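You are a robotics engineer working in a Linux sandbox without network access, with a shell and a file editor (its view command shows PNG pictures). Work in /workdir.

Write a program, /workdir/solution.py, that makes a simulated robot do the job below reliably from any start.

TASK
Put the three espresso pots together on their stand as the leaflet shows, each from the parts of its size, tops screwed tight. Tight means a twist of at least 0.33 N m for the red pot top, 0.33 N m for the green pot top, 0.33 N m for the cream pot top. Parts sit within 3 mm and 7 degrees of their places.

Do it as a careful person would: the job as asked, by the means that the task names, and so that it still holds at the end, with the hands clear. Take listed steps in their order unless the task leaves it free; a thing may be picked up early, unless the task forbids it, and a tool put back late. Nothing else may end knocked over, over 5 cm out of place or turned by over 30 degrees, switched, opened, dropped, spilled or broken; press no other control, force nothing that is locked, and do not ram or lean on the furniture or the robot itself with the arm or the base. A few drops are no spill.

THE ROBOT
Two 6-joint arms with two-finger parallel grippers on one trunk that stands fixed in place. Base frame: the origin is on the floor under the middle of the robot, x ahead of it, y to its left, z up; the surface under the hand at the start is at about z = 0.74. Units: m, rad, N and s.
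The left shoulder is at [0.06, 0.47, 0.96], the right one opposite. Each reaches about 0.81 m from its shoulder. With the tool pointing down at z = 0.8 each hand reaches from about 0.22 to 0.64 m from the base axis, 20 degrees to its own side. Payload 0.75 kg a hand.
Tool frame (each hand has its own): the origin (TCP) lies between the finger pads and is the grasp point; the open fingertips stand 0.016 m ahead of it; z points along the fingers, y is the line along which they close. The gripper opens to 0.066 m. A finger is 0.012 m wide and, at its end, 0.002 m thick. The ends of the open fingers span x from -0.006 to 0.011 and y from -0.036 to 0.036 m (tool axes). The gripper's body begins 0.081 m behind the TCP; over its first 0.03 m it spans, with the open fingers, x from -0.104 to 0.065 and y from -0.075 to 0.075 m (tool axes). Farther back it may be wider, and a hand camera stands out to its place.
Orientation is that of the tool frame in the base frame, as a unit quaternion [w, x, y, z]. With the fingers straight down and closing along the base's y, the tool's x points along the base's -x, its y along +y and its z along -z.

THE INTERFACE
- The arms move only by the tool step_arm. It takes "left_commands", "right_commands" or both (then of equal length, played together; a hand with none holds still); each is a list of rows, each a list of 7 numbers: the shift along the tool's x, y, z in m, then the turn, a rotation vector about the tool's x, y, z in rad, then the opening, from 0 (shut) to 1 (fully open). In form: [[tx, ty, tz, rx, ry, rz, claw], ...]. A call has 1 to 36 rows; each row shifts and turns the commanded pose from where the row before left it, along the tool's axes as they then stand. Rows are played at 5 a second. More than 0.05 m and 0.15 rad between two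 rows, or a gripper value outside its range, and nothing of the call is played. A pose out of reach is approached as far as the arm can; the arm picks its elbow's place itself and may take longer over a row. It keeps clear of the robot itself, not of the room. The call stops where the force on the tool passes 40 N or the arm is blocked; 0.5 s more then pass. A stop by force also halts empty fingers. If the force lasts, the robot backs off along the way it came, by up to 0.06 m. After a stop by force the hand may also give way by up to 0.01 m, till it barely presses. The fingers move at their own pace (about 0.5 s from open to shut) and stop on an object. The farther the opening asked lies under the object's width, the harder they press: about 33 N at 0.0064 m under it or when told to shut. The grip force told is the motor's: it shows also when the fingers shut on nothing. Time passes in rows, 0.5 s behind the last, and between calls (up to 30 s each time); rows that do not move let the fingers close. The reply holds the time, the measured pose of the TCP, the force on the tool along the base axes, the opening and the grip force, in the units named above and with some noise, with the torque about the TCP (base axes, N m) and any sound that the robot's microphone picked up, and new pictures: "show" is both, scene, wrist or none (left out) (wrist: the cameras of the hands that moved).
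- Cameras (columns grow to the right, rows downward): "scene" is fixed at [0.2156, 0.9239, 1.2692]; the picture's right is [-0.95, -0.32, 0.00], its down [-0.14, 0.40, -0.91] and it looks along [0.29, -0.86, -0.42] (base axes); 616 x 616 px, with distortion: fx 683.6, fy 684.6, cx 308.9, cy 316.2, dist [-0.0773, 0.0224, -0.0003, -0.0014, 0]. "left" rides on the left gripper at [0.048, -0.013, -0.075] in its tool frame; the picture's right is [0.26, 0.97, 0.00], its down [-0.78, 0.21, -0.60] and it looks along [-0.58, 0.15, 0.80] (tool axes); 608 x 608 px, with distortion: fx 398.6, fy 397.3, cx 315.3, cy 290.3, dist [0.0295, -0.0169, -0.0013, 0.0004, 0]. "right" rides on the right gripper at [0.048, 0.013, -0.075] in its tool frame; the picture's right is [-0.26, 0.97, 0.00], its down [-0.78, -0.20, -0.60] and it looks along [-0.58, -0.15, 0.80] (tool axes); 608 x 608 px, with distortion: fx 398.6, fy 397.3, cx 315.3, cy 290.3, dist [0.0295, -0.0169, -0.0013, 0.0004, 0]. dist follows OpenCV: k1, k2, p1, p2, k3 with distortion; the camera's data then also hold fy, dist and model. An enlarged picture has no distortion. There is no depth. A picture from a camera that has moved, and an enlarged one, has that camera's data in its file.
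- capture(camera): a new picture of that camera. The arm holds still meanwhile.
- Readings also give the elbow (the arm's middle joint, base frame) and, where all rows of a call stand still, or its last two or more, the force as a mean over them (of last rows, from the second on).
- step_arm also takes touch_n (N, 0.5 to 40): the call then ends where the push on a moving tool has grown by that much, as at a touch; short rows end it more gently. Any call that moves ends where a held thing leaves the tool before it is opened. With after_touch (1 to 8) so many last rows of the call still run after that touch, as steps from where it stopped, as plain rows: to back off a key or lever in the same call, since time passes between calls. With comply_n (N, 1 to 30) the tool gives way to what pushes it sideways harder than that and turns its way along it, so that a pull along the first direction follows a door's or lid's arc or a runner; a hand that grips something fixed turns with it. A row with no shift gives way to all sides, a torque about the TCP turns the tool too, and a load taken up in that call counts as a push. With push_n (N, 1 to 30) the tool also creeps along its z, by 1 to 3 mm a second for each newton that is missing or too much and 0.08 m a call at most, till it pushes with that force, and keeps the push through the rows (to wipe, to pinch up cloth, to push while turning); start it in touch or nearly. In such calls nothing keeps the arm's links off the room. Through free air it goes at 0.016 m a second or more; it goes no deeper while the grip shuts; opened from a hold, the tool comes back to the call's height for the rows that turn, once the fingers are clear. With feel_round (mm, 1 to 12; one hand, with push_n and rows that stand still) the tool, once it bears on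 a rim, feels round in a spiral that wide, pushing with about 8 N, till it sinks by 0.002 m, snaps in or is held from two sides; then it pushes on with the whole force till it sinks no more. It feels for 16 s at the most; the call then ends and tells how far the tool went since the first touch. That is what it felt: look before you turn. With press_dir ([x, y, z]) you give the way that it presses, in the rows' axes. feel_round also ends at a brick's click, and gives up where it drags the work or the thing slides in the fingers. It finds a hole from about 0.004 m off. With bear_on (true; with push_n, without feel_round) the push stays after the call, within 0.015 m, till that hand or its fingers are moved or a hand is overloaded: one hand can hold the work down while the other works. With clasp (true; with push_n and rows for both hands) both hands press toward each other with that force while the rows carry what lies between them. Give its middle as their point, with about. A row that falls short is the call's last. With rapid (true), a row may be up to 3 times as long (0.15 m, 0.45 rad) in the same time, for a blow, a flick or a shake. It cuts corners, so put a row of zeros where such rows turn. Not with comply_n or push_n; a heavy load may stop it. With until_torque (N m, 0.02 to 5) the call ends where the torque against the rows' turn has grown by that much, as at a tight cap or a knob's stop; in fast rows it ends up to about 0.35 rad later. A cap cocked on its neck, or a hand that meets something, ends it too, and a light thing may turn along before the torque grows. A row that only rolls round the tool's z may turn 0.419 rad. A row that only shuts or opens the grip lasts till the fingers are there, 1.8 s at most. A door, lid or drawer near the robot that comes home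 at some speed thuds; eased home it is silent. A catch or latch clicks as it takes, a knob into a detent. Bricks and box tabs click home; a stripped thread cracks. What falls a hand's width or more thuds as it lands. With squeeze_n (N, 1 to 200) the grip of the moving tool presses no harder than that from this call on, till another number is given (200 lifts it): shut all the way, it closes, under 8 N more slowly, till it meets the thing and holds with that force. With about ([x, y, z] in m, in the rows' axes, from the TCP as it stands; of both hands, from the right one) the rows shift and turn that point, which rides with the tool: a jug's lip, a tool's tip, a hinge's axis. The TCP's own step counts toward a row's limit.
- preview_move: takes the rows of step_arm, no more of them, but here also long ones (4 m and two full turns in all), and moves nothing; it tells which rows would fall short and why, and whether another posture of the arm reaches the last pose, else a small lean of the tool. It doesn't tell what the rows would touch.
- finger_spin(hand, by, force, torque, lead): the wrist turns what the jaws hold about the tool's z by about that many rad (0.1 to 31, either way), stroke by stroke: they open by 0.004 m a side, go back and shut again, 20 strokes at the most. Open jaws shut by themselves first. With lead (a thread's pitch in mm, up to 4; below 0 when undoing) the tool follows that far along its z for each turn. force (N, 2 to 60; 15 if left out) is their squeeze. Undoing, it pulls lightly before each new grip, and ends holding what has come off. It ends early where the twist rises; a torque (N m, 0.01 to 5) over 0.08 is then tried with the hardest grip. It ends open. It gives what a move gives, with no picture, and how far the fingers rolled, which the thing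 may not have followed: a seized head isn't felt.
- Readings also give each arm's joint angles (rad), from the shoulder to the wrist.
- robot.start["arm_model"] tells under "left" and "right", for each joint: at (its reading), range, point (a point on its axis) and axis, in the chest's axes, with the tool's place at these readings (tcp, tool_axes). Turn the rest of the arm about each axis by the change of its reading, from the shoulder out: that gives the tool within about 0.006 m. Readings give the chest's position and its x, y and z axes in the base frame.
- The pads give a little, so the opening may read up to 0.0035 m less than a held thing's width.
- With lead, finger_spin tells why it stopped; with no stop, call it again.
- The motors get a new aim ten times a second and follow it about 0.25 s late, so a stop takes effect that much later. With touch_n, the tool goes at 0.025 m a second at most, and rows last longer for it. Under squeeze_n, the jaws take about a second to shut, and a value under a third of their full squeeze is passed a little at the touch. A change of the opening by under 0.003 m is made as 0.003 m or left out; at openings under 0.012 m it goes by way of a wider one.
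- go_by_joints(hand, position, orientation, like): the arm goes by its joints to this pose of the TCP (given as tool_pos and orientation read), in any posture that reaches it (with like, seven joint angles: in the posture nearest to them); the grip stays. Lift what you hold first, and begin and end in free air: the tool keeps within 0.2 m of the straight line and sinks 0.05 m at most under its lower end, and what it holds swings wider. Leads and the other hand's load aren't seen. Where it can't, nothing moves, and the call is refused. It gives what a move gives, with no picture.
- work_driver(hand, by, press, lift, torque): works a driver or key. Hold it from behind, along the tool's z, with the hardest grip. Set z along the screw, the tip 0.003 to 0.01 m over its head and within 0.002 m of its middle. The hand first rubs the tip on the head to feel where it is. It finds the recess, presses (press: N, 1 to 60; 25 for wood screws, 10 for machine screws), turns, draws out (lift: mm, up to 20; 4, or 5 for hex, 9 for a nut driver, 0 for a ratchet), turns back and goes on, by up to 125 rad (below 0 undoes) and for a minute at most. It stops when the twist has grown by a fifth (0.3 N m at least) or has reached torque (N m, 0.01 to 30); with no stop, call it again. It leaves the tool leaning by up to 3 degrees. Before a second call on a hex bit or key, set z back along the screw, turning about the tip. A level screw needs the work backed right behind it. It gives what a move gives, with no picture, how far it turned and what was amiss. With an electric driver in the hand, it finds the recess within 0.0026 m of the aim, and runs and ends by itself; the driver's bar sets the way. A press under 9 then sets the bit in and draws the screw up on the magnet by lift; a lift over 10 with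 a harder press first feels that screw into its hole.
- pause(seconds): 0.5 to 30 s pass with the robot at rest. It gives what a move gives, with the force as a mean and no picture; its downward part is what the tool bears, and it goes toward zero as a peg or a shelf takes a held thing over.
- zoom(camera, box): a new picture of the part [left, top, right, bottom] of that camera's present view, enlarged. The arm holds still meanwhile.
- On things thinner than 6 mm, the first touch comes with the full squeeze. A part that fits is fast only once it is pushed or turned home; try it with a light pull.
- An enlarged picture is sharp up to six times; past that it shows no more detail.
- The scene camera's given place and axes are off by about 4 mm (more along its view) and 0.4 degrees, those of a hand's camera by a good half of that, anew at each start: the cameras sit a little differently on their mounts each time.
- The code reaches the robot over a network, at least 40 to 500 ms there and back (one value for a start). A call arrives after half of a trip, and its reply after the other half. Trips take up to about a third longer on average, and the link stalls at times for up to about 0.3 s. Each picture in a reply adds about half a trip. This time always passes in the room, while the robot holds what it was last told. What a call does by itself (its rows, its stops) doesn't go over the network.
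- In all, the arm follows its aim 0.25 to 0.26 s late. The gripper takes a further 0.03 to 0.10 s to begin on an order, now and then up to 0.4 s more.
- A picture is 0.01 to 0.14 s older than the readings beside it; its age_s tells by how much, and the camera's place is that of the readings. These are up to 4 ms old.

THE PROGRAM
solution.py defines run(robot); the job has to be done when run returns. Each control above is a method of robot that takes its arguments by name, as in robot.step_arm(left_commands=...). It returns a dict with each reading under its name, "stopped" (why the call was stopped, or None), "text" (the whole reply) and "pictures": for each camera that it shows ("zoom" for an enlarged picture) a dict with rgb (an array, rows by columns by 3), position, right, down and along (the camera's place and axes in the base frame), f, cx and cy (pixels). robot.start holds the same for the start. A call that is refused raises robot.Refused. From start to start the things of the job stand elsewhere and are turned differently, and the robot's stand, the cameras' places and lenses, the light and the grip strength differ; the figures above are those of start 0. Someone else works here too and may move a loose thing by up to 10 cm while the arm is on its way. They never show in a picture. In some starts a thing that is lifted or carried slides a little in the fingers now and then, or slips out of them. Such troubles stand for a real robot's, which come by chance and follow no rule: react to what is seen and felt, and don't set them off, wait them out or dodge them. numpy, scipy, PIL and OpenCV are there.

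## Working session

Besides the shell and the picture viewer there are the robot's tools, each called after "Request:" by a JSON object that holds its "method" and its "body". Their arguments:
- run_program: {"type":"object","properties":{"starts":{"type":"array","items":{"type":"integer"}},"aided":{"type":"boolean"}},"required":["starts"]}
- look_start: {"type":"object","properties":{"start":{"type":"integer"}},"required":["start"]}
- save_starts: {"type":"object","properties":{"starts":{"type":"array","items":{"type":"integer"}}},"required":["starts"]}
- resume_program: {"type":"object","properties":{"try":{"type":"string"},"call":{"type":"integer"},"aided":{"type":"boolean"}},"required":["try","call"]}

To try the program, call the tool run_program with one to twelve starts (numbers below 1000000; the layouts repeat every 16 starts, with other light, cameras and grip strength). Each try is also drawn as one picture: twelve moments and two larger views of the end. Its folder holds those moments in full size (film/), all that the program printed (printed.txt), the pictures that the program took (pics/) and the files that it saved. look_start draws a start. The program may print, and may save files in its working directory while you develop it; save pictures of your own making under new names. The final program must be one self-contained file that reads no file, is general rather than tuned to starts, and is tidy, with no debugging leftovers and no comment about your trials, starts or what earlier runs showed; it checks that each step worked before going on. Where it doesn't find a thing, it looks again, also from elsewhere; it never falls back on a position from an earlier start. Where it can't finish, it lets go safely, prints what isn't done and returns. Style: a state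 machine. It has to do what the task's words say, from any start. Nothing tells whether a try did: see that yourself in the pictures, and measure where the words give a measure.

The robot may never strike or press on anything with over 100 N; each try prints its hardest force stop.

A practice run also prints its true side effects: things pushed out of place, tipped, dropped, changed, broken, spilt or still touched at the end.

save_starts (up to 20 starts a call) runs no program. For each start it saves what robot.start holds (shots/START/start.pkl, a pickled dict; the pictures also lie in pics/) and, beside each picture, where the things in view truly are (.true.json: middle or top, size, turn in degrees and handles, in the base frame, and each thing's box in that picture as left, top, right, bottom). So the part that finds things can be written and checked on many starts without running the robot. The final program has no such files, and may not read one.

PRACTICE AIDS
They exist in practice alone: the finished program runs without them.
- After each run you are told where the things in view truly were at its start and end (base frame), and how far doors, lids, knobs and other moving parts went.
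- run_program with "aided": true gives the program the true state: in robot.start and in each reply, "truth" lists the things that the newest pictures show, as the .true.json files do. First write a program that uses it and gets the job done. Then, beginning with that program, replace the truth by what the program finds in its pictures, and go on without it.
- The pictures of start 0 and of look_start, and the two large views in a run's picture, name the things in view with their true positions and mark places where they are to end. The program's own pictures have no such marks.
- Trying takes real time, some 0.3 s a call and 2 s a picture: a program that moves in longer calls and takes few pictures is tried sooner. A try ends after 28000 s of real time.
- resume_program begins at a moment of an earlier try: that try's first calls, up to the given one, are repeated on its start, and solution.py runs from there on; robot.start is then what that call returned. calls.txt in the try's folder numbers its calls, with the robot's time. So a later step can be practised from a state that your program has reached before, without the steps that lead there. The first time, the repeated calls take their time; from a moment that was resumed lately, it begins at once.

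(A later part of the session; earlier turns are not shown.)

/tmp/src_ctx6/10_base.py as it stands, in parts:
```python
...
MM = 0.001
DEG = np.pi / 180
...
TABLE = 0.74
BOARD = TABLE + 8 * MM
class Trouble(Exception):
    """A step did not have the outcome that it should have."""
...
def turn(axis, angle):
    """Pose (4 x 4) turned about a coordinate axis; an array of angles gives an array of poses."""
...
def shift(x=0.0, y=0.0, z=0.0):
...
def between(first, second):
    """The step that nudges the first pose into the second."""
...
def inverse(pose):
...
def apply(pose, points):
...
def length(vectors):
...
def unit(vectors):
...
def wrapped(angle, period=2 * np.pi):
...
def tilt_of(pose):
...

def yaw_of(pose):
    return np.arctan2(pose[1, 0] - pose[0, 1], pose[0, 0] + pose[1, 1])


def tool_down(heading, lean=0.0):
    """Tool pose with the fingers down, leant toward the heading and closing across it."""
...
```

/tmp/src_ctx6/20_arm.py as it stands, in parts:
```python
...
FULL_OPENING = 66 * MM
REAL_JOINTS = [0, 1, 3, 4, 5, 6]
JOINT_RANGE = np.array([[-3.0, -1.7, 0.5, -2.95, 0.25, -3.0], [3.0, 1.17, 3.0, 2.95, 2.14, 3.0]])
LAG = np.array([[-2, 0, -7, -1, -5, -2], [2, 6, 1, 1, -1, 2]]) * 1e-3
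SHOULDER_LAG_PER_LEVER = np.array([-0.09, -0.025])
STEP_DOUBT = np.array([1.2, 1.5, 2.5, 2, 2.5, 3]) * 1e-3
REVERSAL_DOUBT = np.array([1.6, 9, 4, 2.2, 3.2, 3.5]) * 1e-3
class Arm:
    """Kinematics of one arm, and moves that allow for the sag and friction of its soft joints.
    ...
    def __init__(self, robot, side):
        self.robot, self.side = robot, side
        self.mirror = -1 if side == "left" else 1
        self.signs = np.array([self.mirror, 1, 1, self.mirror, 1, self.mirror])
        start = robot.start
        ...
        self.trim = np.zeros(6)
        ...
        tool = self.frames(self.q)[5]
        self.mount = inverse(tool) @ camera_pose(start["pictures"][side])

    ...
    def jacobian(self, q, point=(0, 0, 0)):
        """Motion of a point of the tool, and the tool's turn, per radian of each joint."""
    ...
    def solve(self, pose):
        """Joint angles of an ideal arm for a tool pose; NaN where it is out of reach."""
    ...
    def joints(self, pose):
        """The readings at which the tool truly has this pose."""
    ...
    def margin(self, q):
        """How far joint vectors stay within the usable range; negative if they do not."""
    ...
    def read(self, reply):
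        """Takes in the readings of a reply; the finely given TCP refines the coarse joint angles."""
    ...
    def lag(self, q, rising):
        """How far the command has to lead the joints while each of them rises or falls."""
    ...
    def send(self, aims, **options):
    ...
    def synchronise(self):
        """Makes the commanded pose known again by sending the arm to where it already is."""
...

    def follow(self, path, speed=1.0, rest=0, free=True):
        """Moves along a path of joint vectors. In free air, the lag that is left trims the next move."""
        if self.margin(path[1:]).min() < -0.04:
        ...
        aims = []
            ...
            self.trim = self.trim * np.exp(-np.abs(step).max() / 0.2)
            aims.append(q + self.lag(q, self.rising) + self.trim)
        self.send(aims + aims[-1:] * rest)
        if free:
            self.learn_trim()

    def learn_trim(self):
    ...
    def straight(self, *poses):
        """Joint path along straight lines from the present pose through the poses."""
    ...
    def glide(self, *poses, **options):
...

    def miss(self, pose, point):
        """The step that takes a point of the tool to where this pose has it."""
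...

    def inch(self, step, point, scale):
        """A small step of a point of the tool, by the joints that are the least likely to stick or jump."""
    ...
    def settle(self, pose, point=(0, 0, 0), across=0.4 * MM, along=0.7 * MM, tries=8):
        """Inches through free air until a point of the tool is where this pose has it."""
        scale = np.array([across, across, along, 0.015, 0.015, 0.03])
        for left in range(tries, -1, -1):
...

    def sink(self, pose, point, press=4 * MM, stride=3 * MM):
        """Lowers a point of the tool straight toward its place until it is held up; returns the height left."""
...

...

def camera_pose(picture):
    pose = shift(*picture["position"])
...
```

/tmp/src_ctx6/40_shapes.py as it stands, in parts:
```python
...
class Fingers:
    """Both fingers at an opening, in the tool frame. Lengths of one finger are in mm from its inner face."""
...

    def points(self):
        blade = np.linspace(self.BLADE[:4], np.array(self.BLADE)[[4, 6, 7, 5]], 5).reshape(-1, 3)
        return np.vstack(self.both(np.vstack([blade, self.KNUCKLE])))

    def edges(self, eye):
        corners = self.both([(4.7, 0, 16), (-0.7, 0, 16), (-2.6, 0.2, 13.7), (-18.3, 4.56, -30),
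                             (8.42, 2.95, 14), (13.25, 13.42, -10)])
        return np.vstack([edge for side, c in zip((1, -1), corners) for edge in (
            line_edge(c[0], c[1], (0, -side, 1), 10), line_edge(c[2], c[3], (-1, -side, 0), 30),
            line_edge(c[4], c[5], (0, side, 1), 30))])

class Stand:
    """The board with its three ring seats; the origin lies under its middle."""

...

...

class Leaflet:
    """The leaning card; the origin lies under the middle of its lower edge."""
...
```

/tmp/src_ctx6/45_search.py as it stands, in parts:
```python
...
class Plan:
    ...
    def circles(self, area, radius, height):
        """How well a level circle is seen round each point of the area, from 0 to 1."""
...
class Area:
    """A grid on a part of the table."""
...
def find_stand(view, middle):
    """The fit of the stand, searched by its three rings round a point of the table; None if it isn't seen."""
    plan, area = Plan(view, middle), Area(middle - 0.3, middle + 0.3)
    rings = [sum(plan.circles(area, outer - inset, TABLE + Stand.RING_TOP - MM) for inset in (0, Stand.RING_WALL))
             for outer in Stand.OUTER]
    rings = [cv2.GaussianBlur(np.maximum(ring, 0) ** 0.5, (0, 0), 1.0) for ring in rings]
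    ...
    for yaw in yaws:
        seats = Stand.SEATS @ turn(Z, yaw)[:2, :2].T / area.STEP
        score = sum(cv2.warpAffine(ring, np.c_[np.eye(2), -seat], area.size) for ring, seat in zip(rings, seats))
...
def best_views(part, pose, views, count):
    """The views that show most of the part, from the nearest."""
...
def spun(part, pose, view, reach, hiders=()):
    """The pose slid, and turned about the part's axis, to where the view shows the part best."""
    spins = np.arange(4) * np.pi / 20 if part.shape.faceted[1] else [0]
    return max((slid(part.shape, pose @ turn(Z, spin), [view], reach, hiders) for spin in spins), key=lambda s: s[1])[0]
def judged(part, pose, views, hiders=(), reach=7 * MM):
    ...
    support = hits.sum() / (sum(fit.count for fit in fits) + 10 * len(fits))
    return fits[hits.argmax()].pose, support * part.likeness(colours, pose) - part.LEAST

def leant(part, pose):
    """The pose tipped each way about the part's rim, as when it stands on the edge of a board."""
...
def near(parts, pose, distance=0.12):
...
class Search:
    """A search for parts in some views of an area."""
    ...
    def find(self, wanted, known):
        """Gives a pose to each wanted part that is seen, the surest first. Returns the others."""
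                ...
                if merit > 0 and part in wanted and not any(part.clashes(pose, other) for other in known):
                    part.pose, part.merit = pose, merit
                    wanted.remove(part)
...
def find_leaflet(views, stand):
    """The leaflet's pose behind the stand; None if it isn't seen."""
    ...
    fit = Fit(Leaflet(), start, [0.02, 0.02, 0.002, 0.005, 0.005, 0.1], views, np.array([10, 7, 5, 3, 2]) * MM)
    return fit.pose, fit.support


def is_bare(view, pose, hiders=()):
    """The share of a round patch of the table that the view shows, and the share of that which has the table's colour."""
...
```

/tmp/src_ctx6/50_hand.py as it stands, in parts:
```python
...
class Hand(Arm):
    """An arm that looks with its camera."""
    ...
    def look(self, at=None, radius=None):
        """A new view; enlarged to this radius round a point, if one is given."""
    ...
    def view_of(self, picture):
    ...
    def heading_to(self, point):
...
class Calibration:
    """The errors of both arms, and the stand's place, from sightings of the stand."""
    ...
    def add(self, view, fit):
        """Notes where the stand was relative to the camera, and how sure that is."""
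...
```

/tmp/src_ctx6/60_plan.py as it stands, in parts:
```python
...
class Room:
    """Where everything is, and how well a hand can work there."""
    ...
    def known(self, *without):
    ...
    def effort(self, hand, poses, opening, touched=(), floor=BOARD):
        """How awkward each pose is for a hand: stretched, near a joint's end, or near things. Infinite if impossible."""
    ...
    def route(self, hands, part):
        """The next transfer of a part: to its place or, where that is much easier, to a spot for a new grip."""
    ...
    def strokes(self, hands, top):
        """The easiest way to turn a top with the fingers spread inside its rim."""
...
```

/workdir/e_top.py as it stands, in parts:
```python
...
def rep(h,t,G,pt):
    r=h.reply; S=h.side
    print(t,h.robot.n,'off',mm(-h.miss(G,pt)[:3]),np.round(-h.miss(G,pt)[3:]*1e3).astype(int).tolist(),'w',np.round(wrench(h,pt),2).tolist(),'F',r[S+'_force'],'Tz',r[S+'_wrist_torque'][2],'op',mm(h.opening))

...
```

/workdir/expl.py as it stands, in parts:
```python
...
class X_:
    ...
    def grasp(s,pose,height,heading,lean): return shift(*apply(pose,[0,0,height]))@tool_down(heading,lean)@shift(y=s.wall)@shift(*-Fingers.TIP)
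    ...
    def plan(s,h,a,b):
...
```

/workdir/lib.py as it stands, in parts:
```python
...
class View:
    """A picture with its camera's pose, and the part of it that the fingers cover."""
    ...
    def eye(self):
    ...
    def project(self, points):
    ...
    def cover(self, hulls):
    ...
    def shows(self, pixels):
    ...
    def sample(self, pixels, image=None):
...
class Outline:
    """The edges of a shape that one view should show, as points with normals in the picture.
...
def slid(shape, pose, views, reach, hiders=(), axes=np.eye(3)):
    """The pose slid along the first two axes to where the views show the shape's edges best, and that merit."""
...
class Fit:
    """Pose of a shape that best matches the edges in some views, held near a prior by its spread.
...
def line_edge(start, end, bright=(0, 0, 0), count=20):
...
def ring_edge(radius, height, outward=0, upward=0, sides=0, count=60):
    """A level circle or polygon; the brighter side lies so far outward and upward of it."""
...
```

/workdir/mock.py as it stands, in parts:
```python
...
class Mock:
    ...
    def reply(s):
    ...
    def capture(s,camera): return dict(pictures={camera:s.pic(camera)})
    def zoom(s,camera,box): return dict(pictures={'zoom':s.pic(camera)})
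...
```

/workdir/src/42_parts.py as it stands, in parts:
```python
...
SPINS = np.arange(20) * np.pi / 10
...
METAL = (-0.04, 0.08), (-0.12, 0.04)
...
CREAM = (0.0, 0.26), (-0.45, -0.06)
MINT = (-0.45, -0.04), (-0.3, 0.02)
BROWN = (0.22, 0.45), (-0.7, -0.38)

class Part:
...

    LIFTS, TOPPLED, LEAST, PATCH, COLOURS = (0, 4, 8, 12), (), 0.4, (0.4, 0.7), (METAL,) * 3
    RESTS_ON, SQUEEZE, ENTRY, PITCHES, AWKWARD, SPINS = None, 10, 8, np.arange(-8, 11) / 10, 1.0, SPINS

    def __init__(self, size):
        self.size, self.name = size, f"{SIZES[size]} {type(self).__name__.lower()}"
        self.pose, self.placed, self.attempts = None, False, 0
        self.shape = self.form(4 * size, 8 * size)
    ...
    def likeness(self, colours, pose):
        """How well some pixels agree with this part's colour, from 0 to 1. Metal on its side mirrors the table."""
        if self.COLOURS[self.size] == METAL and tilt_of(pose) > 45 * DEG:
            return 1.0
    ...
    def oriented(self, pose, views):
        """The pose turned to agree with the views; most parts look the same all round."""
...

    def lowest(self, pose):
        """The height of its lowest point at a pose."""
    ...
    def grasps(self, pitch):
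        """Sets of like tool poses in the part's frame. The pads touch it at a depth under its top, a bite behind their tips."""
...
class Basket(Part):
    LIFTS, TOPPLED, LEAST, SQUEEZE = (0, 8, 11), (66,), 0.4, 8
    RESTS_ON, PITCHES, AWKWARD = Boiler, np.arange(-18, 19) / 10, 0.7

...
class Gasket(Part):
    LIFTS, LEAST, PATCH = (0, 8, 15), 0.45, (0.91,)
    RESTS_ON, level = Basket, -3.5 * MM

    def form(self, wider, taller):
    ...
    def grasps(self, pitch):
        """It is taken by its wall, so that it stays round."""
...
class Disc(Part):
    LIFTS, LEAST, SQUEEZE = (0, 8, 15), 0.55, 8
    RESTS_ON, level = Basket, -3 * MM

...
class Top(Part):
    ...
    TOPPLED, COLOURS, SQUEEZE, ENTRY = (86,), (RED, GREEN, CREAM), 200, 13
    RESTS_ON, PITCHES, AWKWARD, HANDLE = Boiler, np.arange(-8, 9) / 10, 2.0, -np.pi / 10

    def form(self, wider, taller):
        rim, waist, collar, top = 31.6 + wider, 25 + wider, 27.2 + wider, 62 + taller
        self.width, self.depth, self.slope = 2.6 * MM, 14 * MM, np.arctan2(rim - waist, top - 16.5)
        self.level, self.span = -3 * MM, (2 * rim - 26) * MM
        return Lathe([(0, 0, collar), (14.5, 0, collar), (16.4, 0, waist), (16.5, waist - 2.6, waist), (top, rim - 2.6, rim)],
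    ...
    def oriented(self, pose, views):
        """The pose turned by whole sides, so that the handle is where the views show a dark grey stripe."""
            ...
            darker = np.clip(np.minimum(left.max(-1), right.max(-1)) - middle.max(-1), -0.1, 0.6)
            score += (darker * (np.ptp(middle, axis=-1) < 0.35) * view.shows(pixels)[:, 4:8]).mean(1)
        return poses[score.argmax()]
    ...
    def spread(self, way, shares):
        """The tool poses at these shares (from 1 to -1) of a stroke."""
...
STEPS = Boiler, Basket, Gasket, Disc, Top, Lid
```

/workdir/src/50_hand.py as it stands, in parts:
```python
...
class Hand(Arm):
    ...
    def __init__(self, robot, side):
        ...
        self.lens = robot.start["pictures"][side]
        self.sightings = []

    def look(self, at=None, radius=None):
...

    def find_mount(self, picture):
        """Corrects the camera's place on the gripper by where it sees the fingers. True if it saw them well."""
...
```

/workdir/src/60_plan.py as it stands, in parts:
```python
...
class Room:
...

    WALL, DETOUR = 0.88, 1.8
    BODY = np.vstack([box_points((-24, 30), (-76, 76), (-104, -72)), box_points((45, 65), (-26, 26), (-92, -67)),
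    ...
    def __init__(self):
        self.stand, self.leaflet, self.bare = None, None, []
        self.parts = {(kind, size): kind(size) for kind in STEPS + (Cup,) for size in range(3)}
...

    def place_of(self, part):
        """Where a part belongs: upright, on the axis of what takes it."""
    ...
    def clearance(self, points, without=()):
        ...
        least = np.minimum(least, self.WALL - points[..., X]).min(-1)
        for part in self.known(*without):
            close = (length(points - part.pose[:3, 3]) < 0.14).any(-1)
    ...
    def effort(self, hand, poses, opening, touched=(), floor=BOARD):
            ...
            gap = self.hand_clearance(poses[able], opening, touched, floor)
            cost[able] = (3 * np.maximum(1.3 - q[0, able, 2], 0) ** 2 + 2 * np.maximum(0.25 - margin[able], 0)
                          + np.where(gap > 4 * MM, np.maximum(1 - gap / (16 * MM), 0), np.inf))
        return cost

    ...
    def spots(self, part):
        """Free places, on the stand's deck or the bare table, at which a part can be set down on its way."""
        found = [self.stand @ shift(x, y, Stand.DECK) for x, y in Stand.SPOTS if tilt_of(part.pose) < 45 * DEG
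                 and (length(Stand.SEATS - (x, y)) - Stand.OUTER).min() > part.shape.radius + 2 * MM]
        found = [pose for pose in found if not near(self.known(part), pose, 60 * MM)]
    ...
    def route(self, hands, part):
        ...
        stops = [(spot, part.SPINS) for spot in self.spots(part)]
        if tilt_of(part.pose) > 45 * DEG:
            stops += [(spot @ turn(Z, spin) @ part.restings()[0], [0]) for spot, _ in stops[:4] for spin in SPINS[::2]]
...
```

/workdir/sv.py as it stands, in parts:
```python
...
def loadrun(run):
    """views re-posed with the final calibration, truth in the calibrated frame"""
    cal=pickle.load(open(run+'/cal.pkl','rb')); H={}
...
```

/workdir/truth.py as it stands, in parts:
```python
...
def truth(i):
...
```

View /workdir/v/a.png

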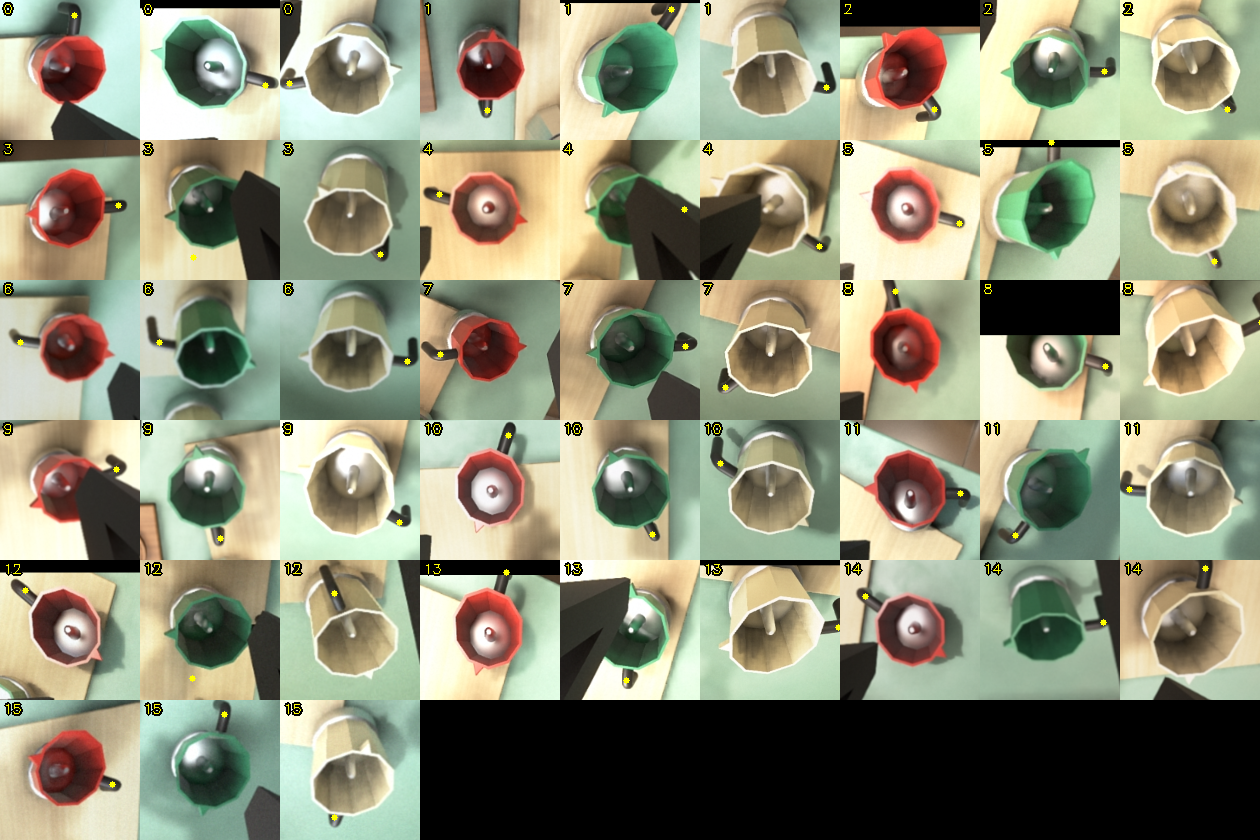

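```bash
cd /workdir; python3 - <<'E'
def sub(path,a,b,n=1):
    s=open(path).read(); assert a in s,(path,a); open(path,'w').write(s.replace(a,b,n))
A='src/20_arm.py'
sub(A,'[[-3.0, -1.7, 0.5, -2.95, 0.25, -3.0], [3.0, 1.17, 3.0, 2.95, 2.14, 3.0]]','[[-3.0, -1.7, 0.5, -2.95, 0.17, -3.0], [3.0, 1.205, 3.0, 2.95, 2.14, 3.0]]')
sub(A,'STEP_DOUBT =','STIFFNESS = np.array([170, 275, 280, 75, 75, 14.0])\nSTEP_DOUBT =')
sub(A,'''    def follow(self, path, speed=1.0, rest=0, free=True):
        """Moves along a path of joint vectors. In free air, the lag that is left trims the next move."""''',
'''    def order(self, q, point=(0, 0, 0), push=0):
        """The command that holds the arm at q while a point of the tool pushes down with so many newtons."""
        return q + self.lag(q, self.rising) + self.trim - push * self.jacobian(q, point)[Z] / STIFFNESS

    def follow(self, path, speed=1.0, rest=0, point=(0, 0, 0), push=0):
        """Moves along a path of joint vectors. After a rest in free air, the lag that is left trims the next move."""''')
sub(A,'''            aims.append(q + self.lag(q, self.rising) + self.trim)
        self.send(aims + aims[-1:] * rest)
        if free:
            self.learn_trim()
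''','''            aims.append(self.order(q, point, push))
        self.send(aims + aims[-1:] * rest)
        if rest and not push:
            self.learn_trim()

    def press(self, q, point, pushes, opening):
        """Stays at q, sets the fingers, and pushes down with each force in turn."""
        self.open_to(opening)
        self.send([self.order(q, point, push) for push in pushes])
''')
sub(A,'''    def miss(self, pose, point):''','''    def withdraw(self, step, speed=0.4):
        """Shifts the tool by a step, or as much of it as the arm can."""
        path = self.straight(shift(*step) @ self.pose())
        able = np.cumprod(self.margin(path[1:]) > -0.04).sum()
        if able:
            self.follow(path[:able + 1], speed)

    def miss(self, pose, point):''')
sub(A,'along, 0.015, 0.015, 0.03])','along, 0.025, 0.025, 0.05])')
s=open(A).read(); i=s.index('    def sink('); j=s.index('def camera_pose')
s=s[:i]+'''    def sink(self, pose, point, stride=3 * MM):
        """Lowers a point of the tool straight toward its place until it is there or held up; returns the height left."""
        scale = np.array([0.4 * MM, 0.4 * MM, 1 * MM, 0.03, 0.03, 0.06])
        owed = 0.0
        while True:
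            miss = self.miss(pose, point)
            if miss[Z] > 0 or owed > (6.5 if miss[Z] < -2 * MM else 2.5) * MM:
                return -miss[Z]
            step = min(stride, 1 * MM - miss[Z])
            self.inch(np.r_[miss[:2], -step, miss[3:]], point, scale)
            owed = max(0.0, 0.9 * owed + step - (self.miss(pose, point)[Z] - miss[Z]))

    def open_to(self, opening):
        """Sets the opening that the fingers take with the next move."""
        self.claw = float(np.clip(opening / FULL_OPENING, 0, 1))

    def grip(self, opening, rest=0, **options):
        self.open_to(opening)
        return self.send([self.aim] * (1 + rest), **options)


'''+s[j:]
open(A,'w').write(s)

S='src/40_shapes.py'
s=open(S).read(); i=s.index('class Stand:'); j=s.index('class Leaflet:')
s=s[:i]+'''class Body:
    """A shape at a pose."""

    def __init__(self, shape, pose):
        self.shape, self.pose = shape, pose


class Ring:
    """A ring seat of the stand; the origin lies on the deck in its middle."""

    TOP, WALL, BEVEL = 6 * MM, 4.5 * MM, 0.75 * MM

    def __init__(self, size):
        self.radius, self.height = (37.6 + 4 * size) * MM, 0.0

    def edges(self, eye):
        found = []
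        for radius, facing in ((self.radius, 1), (self.radius - self.WALL, -1)):
            for height, upward in ((self.TOP - self.BEVEL, 1), (self.BEVEL, -1)):
                ring = ring_edge(radius, height, upward=upward)
                found.append(ring[facing * (unit(ring[:, :2]) * unit(eye - ring[:, :3])[:, :2]).sum(1) > 0.15])
        return np.vstack(found)


class Stand:
    """The board with its three ring seats; the origin lies under its middle."""

    HALF, DECK = np.array([125, 108.5]) * MM, 12 * MM
    RINGS = [Ring(size) for size in range(3)]
    SEATS = np.array([(-72.0, -55.25, 12), (68.27, -53.25, 12), (0.17, 55.13, 12)]) * MM
    SPOTS = np.array([(-88, 70, 12), (88, 70, 12), (-3, -78, 12)]) * MM

    def edges(self, eye):
        found = [ring.edges(eye - seat) + np.r_[seat, np.zeros(6)] for ring, seat in zip(self.RINGS, self.SEATS)]
        corners = np.array([(1, 1), (-1, 1), (-1, -1), (1, -1)]) * (self.HALF - 0.6 * MM)
        for a, b in zip(corners, np.roll(corners, -1, 0)):
            outward = unit(a + b)
            if outward @ (eye[:2] - a) < 0:
                found.append(line_edge([*a, self.DECK], [*b, self.DECK], [*outward, 0], 40))
        return np.vstack(found)


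'''+s[j:]
open(S,'w').write(s)

P='src/42_parts.py'
sub(P,'MINT = (-0.45, -0.04), (-0.3, 0.02)\n','')
sub(P,"    LIFTS, TOPPLED, LEAST, PATCH, COLOURS = (0, 4, 8, 12), (), 0.4, (0.4, 0.7), (METAL,) * 3\n","    LIFTS, TOPPLED, LEAST, PATCH, COLOURS = (0, 4, 8, 12), (), 0.4, (0.4, 0.7), (METAL,) * 3\n    level, bite = 0.0, 0.0\n")
sub(P,"self.pose, self.placed, self.attempts = None, False, 0","self.pose, self.placed, self.setbacks = None, False, 0")
sub(P,"(darker * (np.ptp(middle, axis=-1) < 0.35) * view.shows(pixels)[:, 4:8])","((darker * (np.ptp(middle, axis=-1) < 0.35) - 0.1) * view.shows(pixels)[:, 4:8])")
sub(P,'''    def lowest(self, pose):''','''    def points(self):
        return np.vstack([ring_edge(radius, height, count=8)[:, :3] for height, _, radius in self.shape.slices])

    def levelled(self, pose):
        """The pose made upright about its first rim, if it nearly is."""
        rim = shift(z=self.shape.rims[0][1] * MM)
        return shift(*(pose @ rim)[:3, 3]) @ turn(Z, yaw_of(pose)) @ inverse(rim) if tilt_of(pose) < 4 * DEG else pose

    def lowest(self, pose):''')
sub(P,"np.arange(-8, 11) / 10, 1.0","np.arange(-16, 22) / 20, 1.0")
sub(P,"np.arange(-18, 19) / 10, 0.7","np.r_[np.arange(-18, 19) / 10, 0.85, 0.95], 0.7")
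sub(P,"self.level, self.span = -3 * MM, (2 * rim - 26) * MM","self.level, self.span, self.tight = -3 * MM, (2 * rim - 26) * MM, False")
sub('src/10_base.py','''def yaw_of(pose):''','''def lying(pose):
    return tilt_of(pose) > 45 * DEG


def yaw_of(pose):''')
sub(P,'tilt_of(pose) > 45 * DEG','lying(pose)')

Q='src/45_search.py'
sub(Q,'''    rings = [sum(plan.circles(area, outer - inset, TABLE + Stand.RING_TOP - MM) for inset in (0, Stand.RING_WALL))
             for outer in Stand.OUTER]''','''    rings = [sum(plan.circles(area, ring.radius - inset, TABLE + Stand.DECK + Ring.TOP - MM) for inset in (0, Ring.WALL))
             for ring in Stand.RINGS]''')
sub(Q,'seats = Stand.SEATS @ turn','seats = Stand.SEATS[:, :2] @ turn')
sub(Q,'spins = np.arange(4) * np.pi / 20','spins = np.arange(-2, 2) * np.pi / 20')
sub(Q,'support * part.likeness(colours, pose) - part.LEAST','support * part.likeness(colours, pose) - part.LEAST + 0.04 * lying(pose)')
sub(Q,'part.pose, part.merit = pose, merit','part.pose = part.oriented(part.levelled(pose), best_views(part, pose, self.views, 3))')
sub(Q,'return fit.pose, fit.support','return fit.pose if fit.support > 0.5 else None')
s=open(Q).read(); i=s.index('def is_bare')
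s=s[:i]+'''def redness(view, points):
    """How red the view is at those of the points that it shows."""
    pixels = view.project(points)
    colours = view.sample(pixels)[view.shows(pixels)] + 1
    return np.log(colours[:, 0] / colours[:, 1])


def bare_spots(views):
    """Places on the bare table, which is greener than the boards on it; the easiest to reach first."""
    places = np.array(sorted(itertools.product(np.arange(0.31, 0.66, 0.02), np.arange(-0.5, 0.51, 0.02), [TABLE]),
                             key=lambda place: abs(place[Y]) + 0.5 * abs(place[X] - 0.4)))
    limits = {hand: 0.08 + np.percentile(np.hstack([redness(view, places) for view in views if view.hand is hand]), 15)
              for hand in {view.hand for view in views}}
    patch = np.vstack([ring_edge(radius * MM, 0, count=radius)[:, :3] for radius in (6, 14, 22, 30, 38, 46)])
    found = []
    for place in places:
        steepest = sorted(views, key=lambda view: length(view.eye[:2] - place[:2]))[:6]
        greens = [redness(view, place + patch) < limits[view.hand] for view in steepest]
        shares = [green.mean() for green in greens if len(green) > 0.9 * len(patch)]
        found += [shift(*place)] if shares and min(shares) > 0.97 else []
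    return found


# ---------------------------------------------------------------- close looks

FINE = np.array([2.5, 1.5, 1, 0.6, 0.5]) * MM


def examined(part, view, hiders=()):
    """The best fit of a loose part round where it is thought to be."""
    def best(poses):
        return max((Fit(part.shape, spun(part, pose, view, 14 * MM, hiders), [0.005, 0.005, 0.004, 0.08, 0.08, 0.3], [view],
                        FINE, hiders) for pose in poses), key=lambda fit: fit.support)

    if lying(part.pose):
        middle = shift(*apply(part.pose, part.middle))
        return best(middle @ turn(Z, np.arange(24) * np.pi / 12) @ inverse(middle) @ part.pose)
    fit = best(shift(z=rise * MM) @ part.pose for rise in (0, -5, 5, 10))
    if fit.support < 0.7:
        fit = max(fit, best(leant(part, part.levelled(fit.pose))), key=lambda fit: fit.support)
    return fit


def held_fit(part, view, tool):
    """The best fit of a part in the fingers, where it may have slid or swung."""
    def best(poses):
        return max((Fit(part.shape, pose, part.PLAY, [view], np.r_[3 * MM, FINE], axes=tool[:3, :3]) for pose in poses),
                   key=lambda fit: fit.support)

    fit, pads = best([part.pose]), tool @ shift(*Fingers.TIP) @ shift(z=-part.bite)
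    if fit.support < part.LEAST + 0.1:
        moves = [shift(x * MM, 0, z * MM) @ turn(Y, swing * DEG)
                 for x, z, swing in itertools.product((-4, 0, 4), (0, 4), (-24, -12, 0, 12, 24))]
        other = best(pads @ np.array(moves) @ inverse(pads) @ part.pose)
        fit = other if other.support > fit.support + 0.05 else fit
    return fit


def seat_fit(seat, view, hiders):
    """The fit of something that stands firm and is known to a few millimetres."""
    return Fit(seat.shape, seat.pose, [0.003, 0.003, 0.001, 0.002, 0.002, 0.05], [view], FINE[1:], hiders,
               start=slid(seat.shape, seat.pose, [view], 4 * MM, hiders)[0])
'''
open(Q,'w').write(s)
sub(P,"    level, bite = 0.0, 0.0\n","    PLAY = 0.002, 0.0005, 0.002, 0.01, 0.15, 0.05\n    level, bite = 0.0, 0.0\n")
sub(P,"    RESTS_ON, level = Basket, -3.5 * MM\n","    RESTS_ON, level, PLAY = Basket, -3.5 * MM, (0.003, 0.001, 0.003, 0.1, 0.1, 0.1)\n")
sub(P,"2.0, -np.pi / 10\n","2.0, -np.pi / 10\n    PLAY = 0.002, 0.002, 0.002, 0.05, 0.05, 0.05\n")

H='src/50_hand.py'
sub(H,"        self.sightings = []\n","        self.sightings, self.parked = [], False\n        self.load, self.load_pose = None, None\n")
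sub(H,'''    def find_mount(''','''    def points(self):
        """Points of the fingers and of what they hold, in the tool frame."""
        held = [apply(self.load_pose, self.load.points())] if self.load else []
        return np.vstack([Fingers(self.claw * FULL_OPENING if self.claw else self.opening).points()] + held)

    def find_mount(''')

R='src/60_plan.py'
sub(R,"self.stand, self.leaflet, self.bare = None, None, []","self.stand, self.seats, self.leaflet, self.bare = None, [], None, []")
s=open(R).read(); i=s.index('    def place_of'); j=s.index('        for part in self.known(*without):')
s=s[:i]+'''    def set_stand(self, pose):
        self.stand = pose
        self.seats = [Body(ring, pose @ shift(*seat)) for ring, seat in zip(Stand.RINGS, Stand.SEATS)]

    def seat_of(self, part):
        return self.parts[part.RESTS_ON, part.size] if part.RESTS_ON else self.seats[part.size]

    def place_of(self, part):
        """Where a part belongs: upright, on the axis of what takes it."""
        seat = self.seat_of(part)
        return shift(*apply(seat.pose, [0, 0, seat.shape.height])) @ shift(z=part.level) @ turn(Z, yaw_of(seat.pose))

    def clearance(self, points, without=()):
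        """The least distance from each set of points to the wall, the leaflet and the parts."""
        least = (self.WALL - points[..., X]).min(-1)
        if self.leaflet is not None:
            x, y, z = np.moveaxis(apply(inverse(self.leaflet @ Leaflet.FACE), points), -1, 0)
            least = np.minimum(least, np.max([-x, np.abs(y) - Leaflet.HALF_WIDTH, z - Leaflet.HEIGHT], 0).min(-1))
'''+s[j:]
s=s.replace("+ 2 * np.maximum(0.25 - margin[able], 0)\n","+ 2 * np.maximum(0.25 - margin[able], 0)\n                          + 0.03 * length(q[0, able, 3::2])\n")
s=s.replace('''        found = [self.stand @ shift(x, y, Stand.DECK) for x, y in Stand.SPOTS if tilt_of(part.pose) < 45 * DEG
                 and (length(Stand.SEATS - (x, y)) - Stand.OUTER).min() > part.shape.radius + 2 * MM]''','''        rings = np.array([ring.radius for ring in Stand.RINGS])
        found = [self.stand @ shift(*spot) for spot in Stand.SPOTS
                 if not lying(part.pose) and (length(Stand.SEATS - spot) - rings).min() > part.shape.radius + 2 * MM]''')
s=s.replace("if tilt_of(part.pose) > 45 * DEG:","if lying(part.pose):")
s+='''
    def pinch(self, hands, boiler, way):
        """The easiest hand and tool pose for a pinch of a boiler's neck that closes along a way."""
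        found = []
        for hand, pitch in itertools.product(hands, np.arange(-4, 10) / 10):
            poses = shift(z=5.5 * MM) @ boiler.pose @ boiler.grasps(pitch)[0]
            cost = self.effort(hand, poses, FULL_OPENING, self.pot(boiler.size))
            cost += pitch ** 2 + 4 * (1 - np.abs(poses[:, :2, Y] @ way))
            found.append((cost.min(), hand, poses[cost.argmin()]))
        return min(found, key=lambda one: one[0])[1:]

    def vantage(self, hand, pose, thing, hiders=()):
        """A tool pose a little above this one, from which the camera sees much of a thing."""
        offsets = np.array(list(itertools.product((-50, -25, 0, 25, 50), (-50, -25, 0, 25, 50), (20, 45, 70)))) * MM
        poses = np.array([shift(*offset) for offset in offsets]) @ pose
        points = np.vstack([hand.points(), self.BODY])
        gaps = np.minimum(*(self.clearance(apply(ends, points), [hand.load]) for ends in (poses, (poses + pose) / 2)))
        able = (hand.margin(hand.joints(poses)) > 0.02) & (gaps > min(gaps.max(), 8 * MM) - MM)
        view, best, most = hand.view_of(hand.lens), shift(z=20 * MM) @ pose, 0
        for tool, offset in zip(poses[able], offsets[able]):
            view.pose = tool @ hand.mount
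            load = [Body(hand.load.shape, tool @ hand.load_pose)] if hand.load else []
            worth = len(Outline(thing.shape, thing.pose, view, load + list(hiders)).local) * (1 - 3 * length(offset))
            best, most = (tool, worth) if worth > most else (best, most)
        return best

    def path(self, hand, pose):
        """The lowest joint path to a pose that keeps clear of what is known, and above what may be unknown."""
        shares = np.linspace(0, 1, 41)[:, None]
        line = hand.q + (hand.joints(pose) - hand.q) * np.clip(1.4 * shares - 0.2, 0, 1)
        hump = np.clip(4 * np.minimum(shares, 1 - shares), 0, 1)
        points, best, least = np.vstack([hand.points(), self.BODY]), None, np.inf
        for lift, fold in sorted(itertools.product(np.arange(8) / 10, (0, 0.25, 0.5)), key=sum):
            path = np.clip(line + hump * [0, -lift - fold / 2, fold, 0, -fold / 2, 0], *JOINT_RANGE)
            poses = hand.pose(path)
            swept, tools = apply(poses, points), poses[:, :3, 3]
            gaps = np.stack([self.clearance(swept, [hand.load]), swept[..., Z].min(-1) - self.TALLEST])
            wanted = np.minimum(*(gaps[:, [end]] - 2 * MM + 0.3 * length(tools - tools[end]) for end in (0, -1)))
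            lack = (np.minimum(wanted, 35 * MM) - gaps).max()
            best, least = (path, lack) if lack < least else (best, least)
            if least <= 0:
                break
        return np.vstack([hand.q, best])
'''
s=s.replace("WALL, DETOUR = 0.88, 1.8","WALL, TALLEST, DETOUR = 0.88, TABLE + 85 * MM, 1.8")
open(R,'w').write(s)
E
cat > src/70_job.py <<'E'


# ---------------------------------------------------------------- the job

def sighting_pose(hand, target, distance, heading, lean, twist=np.eye(4)):
    """A tool pose that faces a target, leant no more than it needs to be; None if there is none."""
    for more in np.arange(0, 1.15, 0.05):
        pose = hand.facing(target, distance, tool_down(heading, lean + more) @ twist)
        pose[Z, 3] = max(pose[Z, 3], TABLE + 0.13)
        if hand.margin(hand.joints(pose)) > 0.1:
            return pose
    return None


def way_out(pose):
    """The way nearest to straight up along which open fingers leave what is between them."""
    return unit(np.array([0, 0, 1.0]) - pose[Z, Y] * pose[:3, Y])


class Job:
    """The state machine. Each state is a method that does one step, checks it, and names the next state."""

    PATIENCE = 8
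    SIGHTINGS = [(0.33, 0, 0, 0), (0.25, 0.1, -1, 0), (0.22, 0.4, -2.2, 0), (0.22, 0.35, 0, 0.3), (0.22, 0.8, 0, 0),
                 (0.22, 0.35, 0, -0.3), (0.25, 0.1, 1, 0), (0.22, 0.4, 2.2, 0)]
    SURVEY = np.array([(0.32, 0.08), (0.32, 0.3), (0.32, 0.54), (0.48, 0.44), (0.48, 0.18), (0.62, 0.08), (0.62, 0.32),
                       (0.62, 0.56), (0.76, 0.44), (0.76, 0.2)])
    CORNERS = np.array([(0.255, -0.72), (0.86, 0.66)])
    THREAD_PITCH, THREAD_DEPTH, TIGHT = 3 * MM, 6 * MM, 0.33

    def __init__(self, robot):
        self.robot, self.room = robot, Room()
        self.hands = [Hand(robot, side) for side in ("left", "right")]
        self.steps = [self.room.parts[kind, size] for kind in STEPS for size in range(3)]
        self.state, self.setbacks = "calibrate", 0
        self.hand, self.part, self.way = self.hands[0], None, None
        self.looks, self.offset = 0, np.zeros(6)
        self.span, self.turned, self.twists = 0.0, 0.0, []

    def step(self):
        try:
            self.state = getattr(self, self.state)()
        except (Trouble, self.robot.Refused) as trouble:
            print(f"In state {self.state}: {trouble}")
            (self.part or self).setbacks += 1
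            self.state = {"recover": "finish", "finish": None}.get(self.state, "recover")

    # ------------------------------------------------------------ helpers

    def park(self, hand):
        if not hand.parked:
            hand.open_to(FULL_OPENING)
            hand.follow(self.room.path(hand, shift(0.3, -0.47 * hand.mirror, 1.03) @ tool_down(0)))
            hand.parked = True

    def travel(self, hand, pose):
        """Takes a hand through free air to a pose, with the other one out of its way."""
        self.park(self.hands[hand is self.hands[0]])
        self.hand, hand.parked = hand, False
        hand.follow(self.room.path(hand, pose), rest=1)

    def overlook(self, places, distance, aside=0.0):
        """Views from above of some places on the table, each by the hand on that side."""
        views = []
        for place in sorted(places, key=lambda place: (place[Y] < 0) != (self.hand.side == "right")):
            hand, target = self.hands[int(place[Y] < 0)], np.r_[place[:2], TABLE]
            pose = sighting_pose(hand, target, distance, 0.6 * hand.heading_to(target) + aside * hand.mirror, -0.25)
            if pose is not None:
                hand.open_to(FULL_OPENING)
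                self.travel(hand, pose)
                views.append(hand.look())
        return views

    def search(self, views, low, high):
        """Looks in the views for all parts that have no pose."""
        for view in views:
            view.cover([apply(self.room.leaflet, Leaflet.CORNERS)])
        wanted = [part for part in self.room.parts.values() if part.pose is None and (part in self.steps or not self.part)]
        area = Area(np.maximum(low, self.CORNERS[0]), np.minimum(high, self.CORNERS[1]))
        Search(views, area).find(wanted, self.room.known())

    def look_at(self, part):
        return self.hand.look(apply(part.pose, [0, 0, part.shape.height * 0.6]), part.shape.radius + 28 * MM)

    def examine(self, part, view):
        """Measures a loose part anew. False if it isn't there."""
        fit = examined(part, view, near(self.room.known(part), part.pose, 70 * MM))
        found = fit.support > part.LEAST - 0.05 and part.lowest(fit.pose) > TABLE - 7 * MM
        if found:
            part.pose = part.oriented(fit.pose, [view])
        return found

    def measure_seat(self, view):
        """Measures what takes the part anew, and with it the rest of that pot. False if too little of it is seen."""
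        seat, pot = self.room.seat_of(self.part), self.room.pot(self.part.size)
        fit = seat_fit(seat, view, [other for other in near(self.room.known(), seat.pose, 0.2) if other is not seat])
        if fit.support > 0.3:
            move = fit.pose @ inverse(seat.pose)
            for thing in {seat, *pot} - {self.part}:
                thing.pose = move @ thing.pose
        return fit.support > 0.3

    def measure_load(self):
        """Measures how the part lies in the fingers, and turns its place to suit."""
        hand, part = self.hand, self.part
        part.pose = hand.pose() @ hand.load_pose
        fit = held_fit(part, self.look_at(part), hand.pose())
        if fit.support < 0.25:
            raise Trouble(f"the {part.name} is not seen in the fingers")
        part.pose, hand.load_pose = fit.pose, inverse(hand.pose()) @ fit.pose

    def delivery(self):
        """The tool pose that has the held part at its place."""
        place = self.way.place
        if self.way.final:
            place = self.room.place_of(self.part)
            place = place @ turn(Z, self.part.SPINS[np.abs(wrapped(self.part.SPINS + yaw_of(place) - yaw_of(self.way.place))).argmin()])
        return place @ inverse(self.hand.load_pose)

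    def reach(self, pose, point, height):
        """Brings the open fingers down round something from a height."""
        hand, above = self.hand, shift(*height * way_out(pose)) @ pose
        hand.glide(above, speed=0.4)
        hand.settle(above, point, across=1 * MM, along=2.5 * MM, tries=5)
        hand.glide(pose, speed=0.15)
        hand.settle(pose, point, across=1 * MM, along=0.8 * MM, tries=5)

    def shut(self, squeeze):
        """Shuts the fingers; a part that shifts between them as they close may stop the call."""
        try:
            self.hand.grip(0, squeeze_n=squeeze)
        except Trouble:
            self.hand.grip(0)

    def let_go(self):
        hand = self.hand
        hand.load = None
        hand.grip(max(hand.opening + 8 * MM, 13 * MM))
        hand.withdraw(30 * MM * way_out(hand.pose()), speed=0.3)

    def holds(self):
        return self.hand.opening > max(1.5 * MM, 0.5 * self.part.width)

    # ------------------------------------------------------------ getting to know the room

    def calibrate(self):
        """Finds the stand, and learns from sightings of it how the arms and cameras truly sit."""
        for hand in self.hands:
            hand.synchronise()
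            self.park(hand)
            hand.find_mount(self.robot.capture(camera=hand.side)["pictures"][hand.side])
        middle, picture = np.array([0.5, 0, TABLE]), self.robot.capture(camera="scene")["pictures"]["scene"]
        fit = find_stand(View(picture, camera_pose(picture)), middle)
        fit = fit or next(filter(None, (find_stand(view, middle) for view in self.overlook([(0.5, 0.1), (0.5, -0.1)], 0.42))), None)
        if fit is None:
            raise Trouble("the stand is not seen")
        calibration = Calibration(self.hands, shift(*fit.pose[:2, 3], TABLE) @ turn(Z, yaw_of(fit.pose)))
        for hand, (distance, lean, roll, side) in itertools.product(self.hands, self.SIGHTINGS):
            target = calibration.stand[:3, 3]
            pose = sighting_pose(hand, target, distance, hand.heading_to(target), lean, turn(X, side) @ turn(Z, roll))
            if pose is not None:
                self.travel(hand, pose)
                view = hand.look()
                start = slid(Stand(), calibration.stand, [view], 0.03 if hand.sightings else 0.06)[0]
                fit = Fit(Stand(), start, [0.02] * 3 + [0.06] * 3, [view], np.array([10, 7, 5, 3, 2, 1.5]) * MM)
                if fit.support > 0.45:
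                    calibration.add(view, fit)
                    calibration.solve()
        if min(len(hand.sightings) for hand in self.hands) < 4:
            raise Trouble("the stand was not seen from enough sides")
        self.room.set_stand(calibration.stand)
        return "survey"

    def survey(self):
        """Looks over the whole table for the leaflet and the loose parts; again from elsewhere if one is missing."""
        room, views = self.room, []
        for part in self.steps:
            part.pose = part.pose if part.placed else None
        for offset, distance, aside in (((0, 0), 0.42, 0), ((0.03, 0.05), 0.36, 0.7)):
            views += self.overlook([*(self.SURVEY + offset), *((self.SURVEY + offset) * [1, -1])], distance, aside)
            room.leaflet = find_leaflet(views, room.stand) if room.leaflet is None else room.leaflet
            if room.leaflet is not None:
                self.search(views, *self.CORNERS)
                if all(part.pose is not None for part in self.steps):
                    break
        if room.leaflet is None:
            raise Trouble("the leaflet is not seen")
        for size in range(3):
            cup, basket = room.parts[Cup, size], room.parts[Basket, size]
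            if cup.pose is None and basket.pose is not None and not basket.placed and not lying(basket.pose):
                cup.pose = shift(*basket.pose[:2, 3], BOARD) if basket.pose[Z, 3] > TABLE + 5 * MM else None
        room.bare = bare_spots(views)
        return "choose"

    def locate(self):
        """Looks for a part round the place where it was last, and then everywhere."""
        place, self.part.pose = self.part.pose[:2, 3], None
        self.part.setbacks += 1
        views = self.overlook(place + np.array([(-0.06, 0), (0.03, 0.07), (0.03, -0.07)]), 0.33)
        if views:
            self.search(views, place - 0.2, place + 0.2)
        return "choose"

    # ------------------------------------------------------------ moving a part

    def choose(self):
        """Takes the leaflet's next step, for the pots that have not been given up."""
        lost = {part.size for part in self.steps if part.setbacks > self.PATIENCE}
        due = [part for part in self.steps if part.size not in lost and not (part.placed and part.tight)]
        if not due:
            return "finish"
        self.part, self.looks = due[0], 0
        if self.part.pose is None:
            self.part.setbacks += self.PATIENCE // 2
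            return "survey"
        if self.part.placed:
            return "enter"
        self.way = self.room.route(self.hands, self.part)
        if self.way.cost == np.inf:
            print(f"No hand can take the {self.part.name} where it is seen.")
            return "locate"
        return "approach"

    def approach(self):
        """Measures the part from close by, with the hand turned as it will take it."""
        part, hand = self.part, self.way.hand
        hand.open_to(part.width + 14 * MM)
        pose = part.pose @ self.way.grasp
        self.travel(hand, self.room.vantage(hand, shift(*part.over() * way_out(pose)) @ pose, part))
        if not self.examine(part, self.look_at(part)):
            print(f"The {part.name} is not where it was.")
            return "locate"
        part.pose, self.looks = part.levelled(part.pose), self.looks + 1
        self.way = self.room.route(self.hands if self.looks < 3 else [hand], part)
        if self.way.cost == np.inf:
            raise Trouble(f"no hand can take the {part.name}")
        turned = length(between(hand.pose(), part.pose @ self.way.grasp)[3:])
        return "approach" if self.looks < 4 and (self.way.hand is not hand or turned > 0.4) else "take"

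    def take(self):
        """Grips the part, checks its width, and lifts it."""
        part, hand = self.part, self.hand
        self.reach(part.pose @ self.way.grasp, Fingers.TIP, part.over())
        self.shut(part.SQUEEZE)
        if not self.holds() or abs(hand.opening - part.width) > 3.5 * MM:
            raise Trouble(f"the fingers did not close on the {part.name} as they should")
        pads = Fingers.TIP - [0, 0, part.bite]
        hand.load, hand.load_pose = part, inverse(hand.pose()) @ part.pose
        hand.load_pose[Y, 3] -= apply(hand.load_pose @ self.way.grasp, pads)[Y]
        hand.withdraw([0, 0, 20 * MM], speed=0.3)
        hand.withdraw([0, 0, 30 * MM], speed=0.7)
        return "carry"

    def carry(self):
        """Brings the part over its place, and measures both from there."""
        part, hand, room = self.part, self.hand, self.room
        pose = shift(z=part.hover()) @ self.delivery()
        seat = room.seat_of(part)
        others = [other for other in room.pot(part.size) if other is not seat]
        self.travel(hand, room.vantage(hand, pose, seat, others) if self.way.final else shift(z=20 * MM) @ pose)
        if not self.holds():
            raise Trouble(f"the {part.name} has slipped out")
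        self.measure_load()
        if self.way.final and not self.measure_seat(self.look_at(seat)):
            raise Trouble(f"the place of the {part.name} is not seen")
        return "lower"

    def lower(self):
        """Lines the part up over its place, lowers it until it is borne, and lets go."""
        part, hand = self.part, self.hand
        hand.glide(shift(z=part.hover()) @ self.delivery(), shift(z=part.ENTRY * MM + 3 * MM) @ self.delivery(), speed=0.3, rest=1)
        self.measure_load()
        pose, point = self.delivery(), hand.load_pose[:3, 3]
        hand.settle(shift(z=part.ENTRY * MM) @ pose, point, across=0.5 * MM, along=2 * MM)
        hand.sink(shift(z=part.STOP * MM if self.way.final else -1 * MM) @ pose, point)
        part.pose = pose @ hand.load_pose
        self.let_go()
        return "verify" if self.way.final else "choose"

    def verify(self):
        """Checks that the part sits in its place."""
        part, hand, room = self.part, self.hand, self.room
        self.travel(hand, room.vantage(hand, shift(z=-15 * MM) @ hand.pose(), part, room.pot(part.size)))
        view = self.look_at(part)
        if not self.examine(part, view):
            print(f"The {part.name} is not in its place.")
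            return "locate"
        self.measure_seat(view)
        self.offset = between(room.place_of(part), part.pose)
        if length(self.offset[:2]) < 2 * MM and self.offset[Z] < 2 * MM and tilt_of(part.pose) < 3 * DEG:
            part.pose, part.placed = part.levelled(part.pose), True
            return "choose"
        print(f"The {part.name} does not sit well.")
        part.setbacks += 1
        flat = isinstance(part, (Gasket, Disc)) and length(self.offset[:3]) < 8 * MM
        return "centre" if flat and part.setbacks <= self.PATIENCE else "choose"

    def centre(self):
        """Nudges a gasket or disc home by a light pinch of the boiler's neck."""
        boiler = self.room.parts[Boiler, self.part.size]
        hand, pose = self.room.pinch([self.hand], boiler, unit(self.offset[:2]))
        hand.open_to(FULL_OPENING)
        self.travel(hand, shift(z=35 * MM) @ pose)
        self.reach(pose, Fingers.TIP, 18 * MM)
        self.shut(6)
        self.let_go()
        return "verify"

    # ------------------------------------------------------------ screwing a top

    def enter(self):
        """Puts the fingers into the top, and spreads them to feel its width."""
        top = self.part
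        self.way = self.room.strokes(self.hands, top)
        if self.way.cost == np.inf:
            raise Trouble(f"no hand can turn the {top.name}")
        hand, hub = self.way.hand, top.hub(self.way.lean)
        hand.open_to(max(top.span - 20 * MM, 15 * MM))
        self.travel(hand, self.room.vantage(hand, shift(z=25 * MM) @ top.spread(self.way, 1), top))
        if not self.examine(top, self.look_at(top)):
            top.placed = False
            return "locate"
        top.pose = top.levelled(top.pose)
        self.reach(top.spread(self.way, 1), hub, 25 * MM)
        hand.grip(top.span + 8 * MM, rest=2, squeeze_n=200)
        self.span, self.turned, self.twists = hand.opening - 1 * MM, 0.0, []
        return "stroke"

    def stroke(self):
        """Turns the top by one stroke while pressing the pot onto the stand, and feels the twist."""
        top, hand, way = self.part, self.hand, self.way
        hub, arc = top.hub(way.lean), hand.joints(top.spread(way, np.linspace(1, -1, 9)))
        push = 14 if self.turned < 10 else 24
        hand.press(arc[0], hub, (0, 0, 4, 8), self.span - 2 * MM)
        hand.press(arc[0], hub, (12, push), self.span + 4 * MM)
        hand.follow(arc, speed=0.6, rest=1, point=hub, push=push)
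        self.twists.append(hand.reply[hand.side + "_wrist_torque"][Z])
        hand.press(arc[-1], hub, (8, 0), self.span - 2 * MM)
        hand.grip(max(self.span - 19 * MM, 14 * MM), rest=1)
        if self.turned * self.THREAD_PITCH / (2 * np.pi) < self.THREAD_DEPTH:
            top.pose = shift(z=-way.half * self.THREAD_PITCH / np.pi) @ top.pose
        self.turned += 2 * way.half
        rises = np.array(self.twists) - np.median(self.twists[:int(4 / way.half)])
        if (rises[-3:] > self.TIGHT).sum() >= 2 or self.turned > 22:
            return "leave"
        hand.follow(np.vstack([hand.q, arc[::-1]]), rest=1)
        hand.settle(top.spread(way, 1), hub, across=1 * MM, along=2 * MM, tries=2)
        return "stroke"

    def leave(self):
        """Takes the fingers out, and checks that the top has gone down its thread."""
        top, hand = self.part, self.hand
        hand.withdraw([0, 0, 35 * MM])
        self.travel(hand, self.room.vantage(hand, shift(z=-15 * MM) @ hand.pose(), top))
        view = self.look_at(top)
        if not self.examine(top, view):
            raise Trouble(f"the {top.name} is not seen")
        self.measure_seat(view)
        self.offset = between(self.room.place_of(top), top.pose)
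        top.pose, top.tight = top.levelled(top.pose), True
        return "choose"

    # ------------------------------------------------------------ setbacks, and the end

    def recover(self):
        """Frees the hand after a setback, keeping hold of a part if it still can go on with it."""
        hand, part = self.hand, self.part
        hand.read(self.robot.pause(seconds=1))
        hand.synchronise()
        if hand.load and self.holds():
            hand.withdraw([0, 0, 20 * MM])
            if part.setbacks <= self.PATIENCE:
                return "carry"
        if hand.load and not self.holds():
            part.pose, hand.load = hand.pose() @ hand.load_pose, None
            hand.withdraw([0, 0, 30 * MM])
            return "locate"
        if part is None:
            return "finish" if self.setbacks > 2 else "calibrate" if self.room.stand is None else "survey"
        self.let_go()
        return "choose"

    def finish(self):
        """Takes the hands clear, and tells what is not done."""
        for part in self.steps:
            if not (part.placed and part.tight):
                print(f"Not done: the {part.name} is not {'tight' if part.placed else 'in its place'}.")
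        for hand in sorted(self.hands, key=lambda hand: hand is not self.hand):
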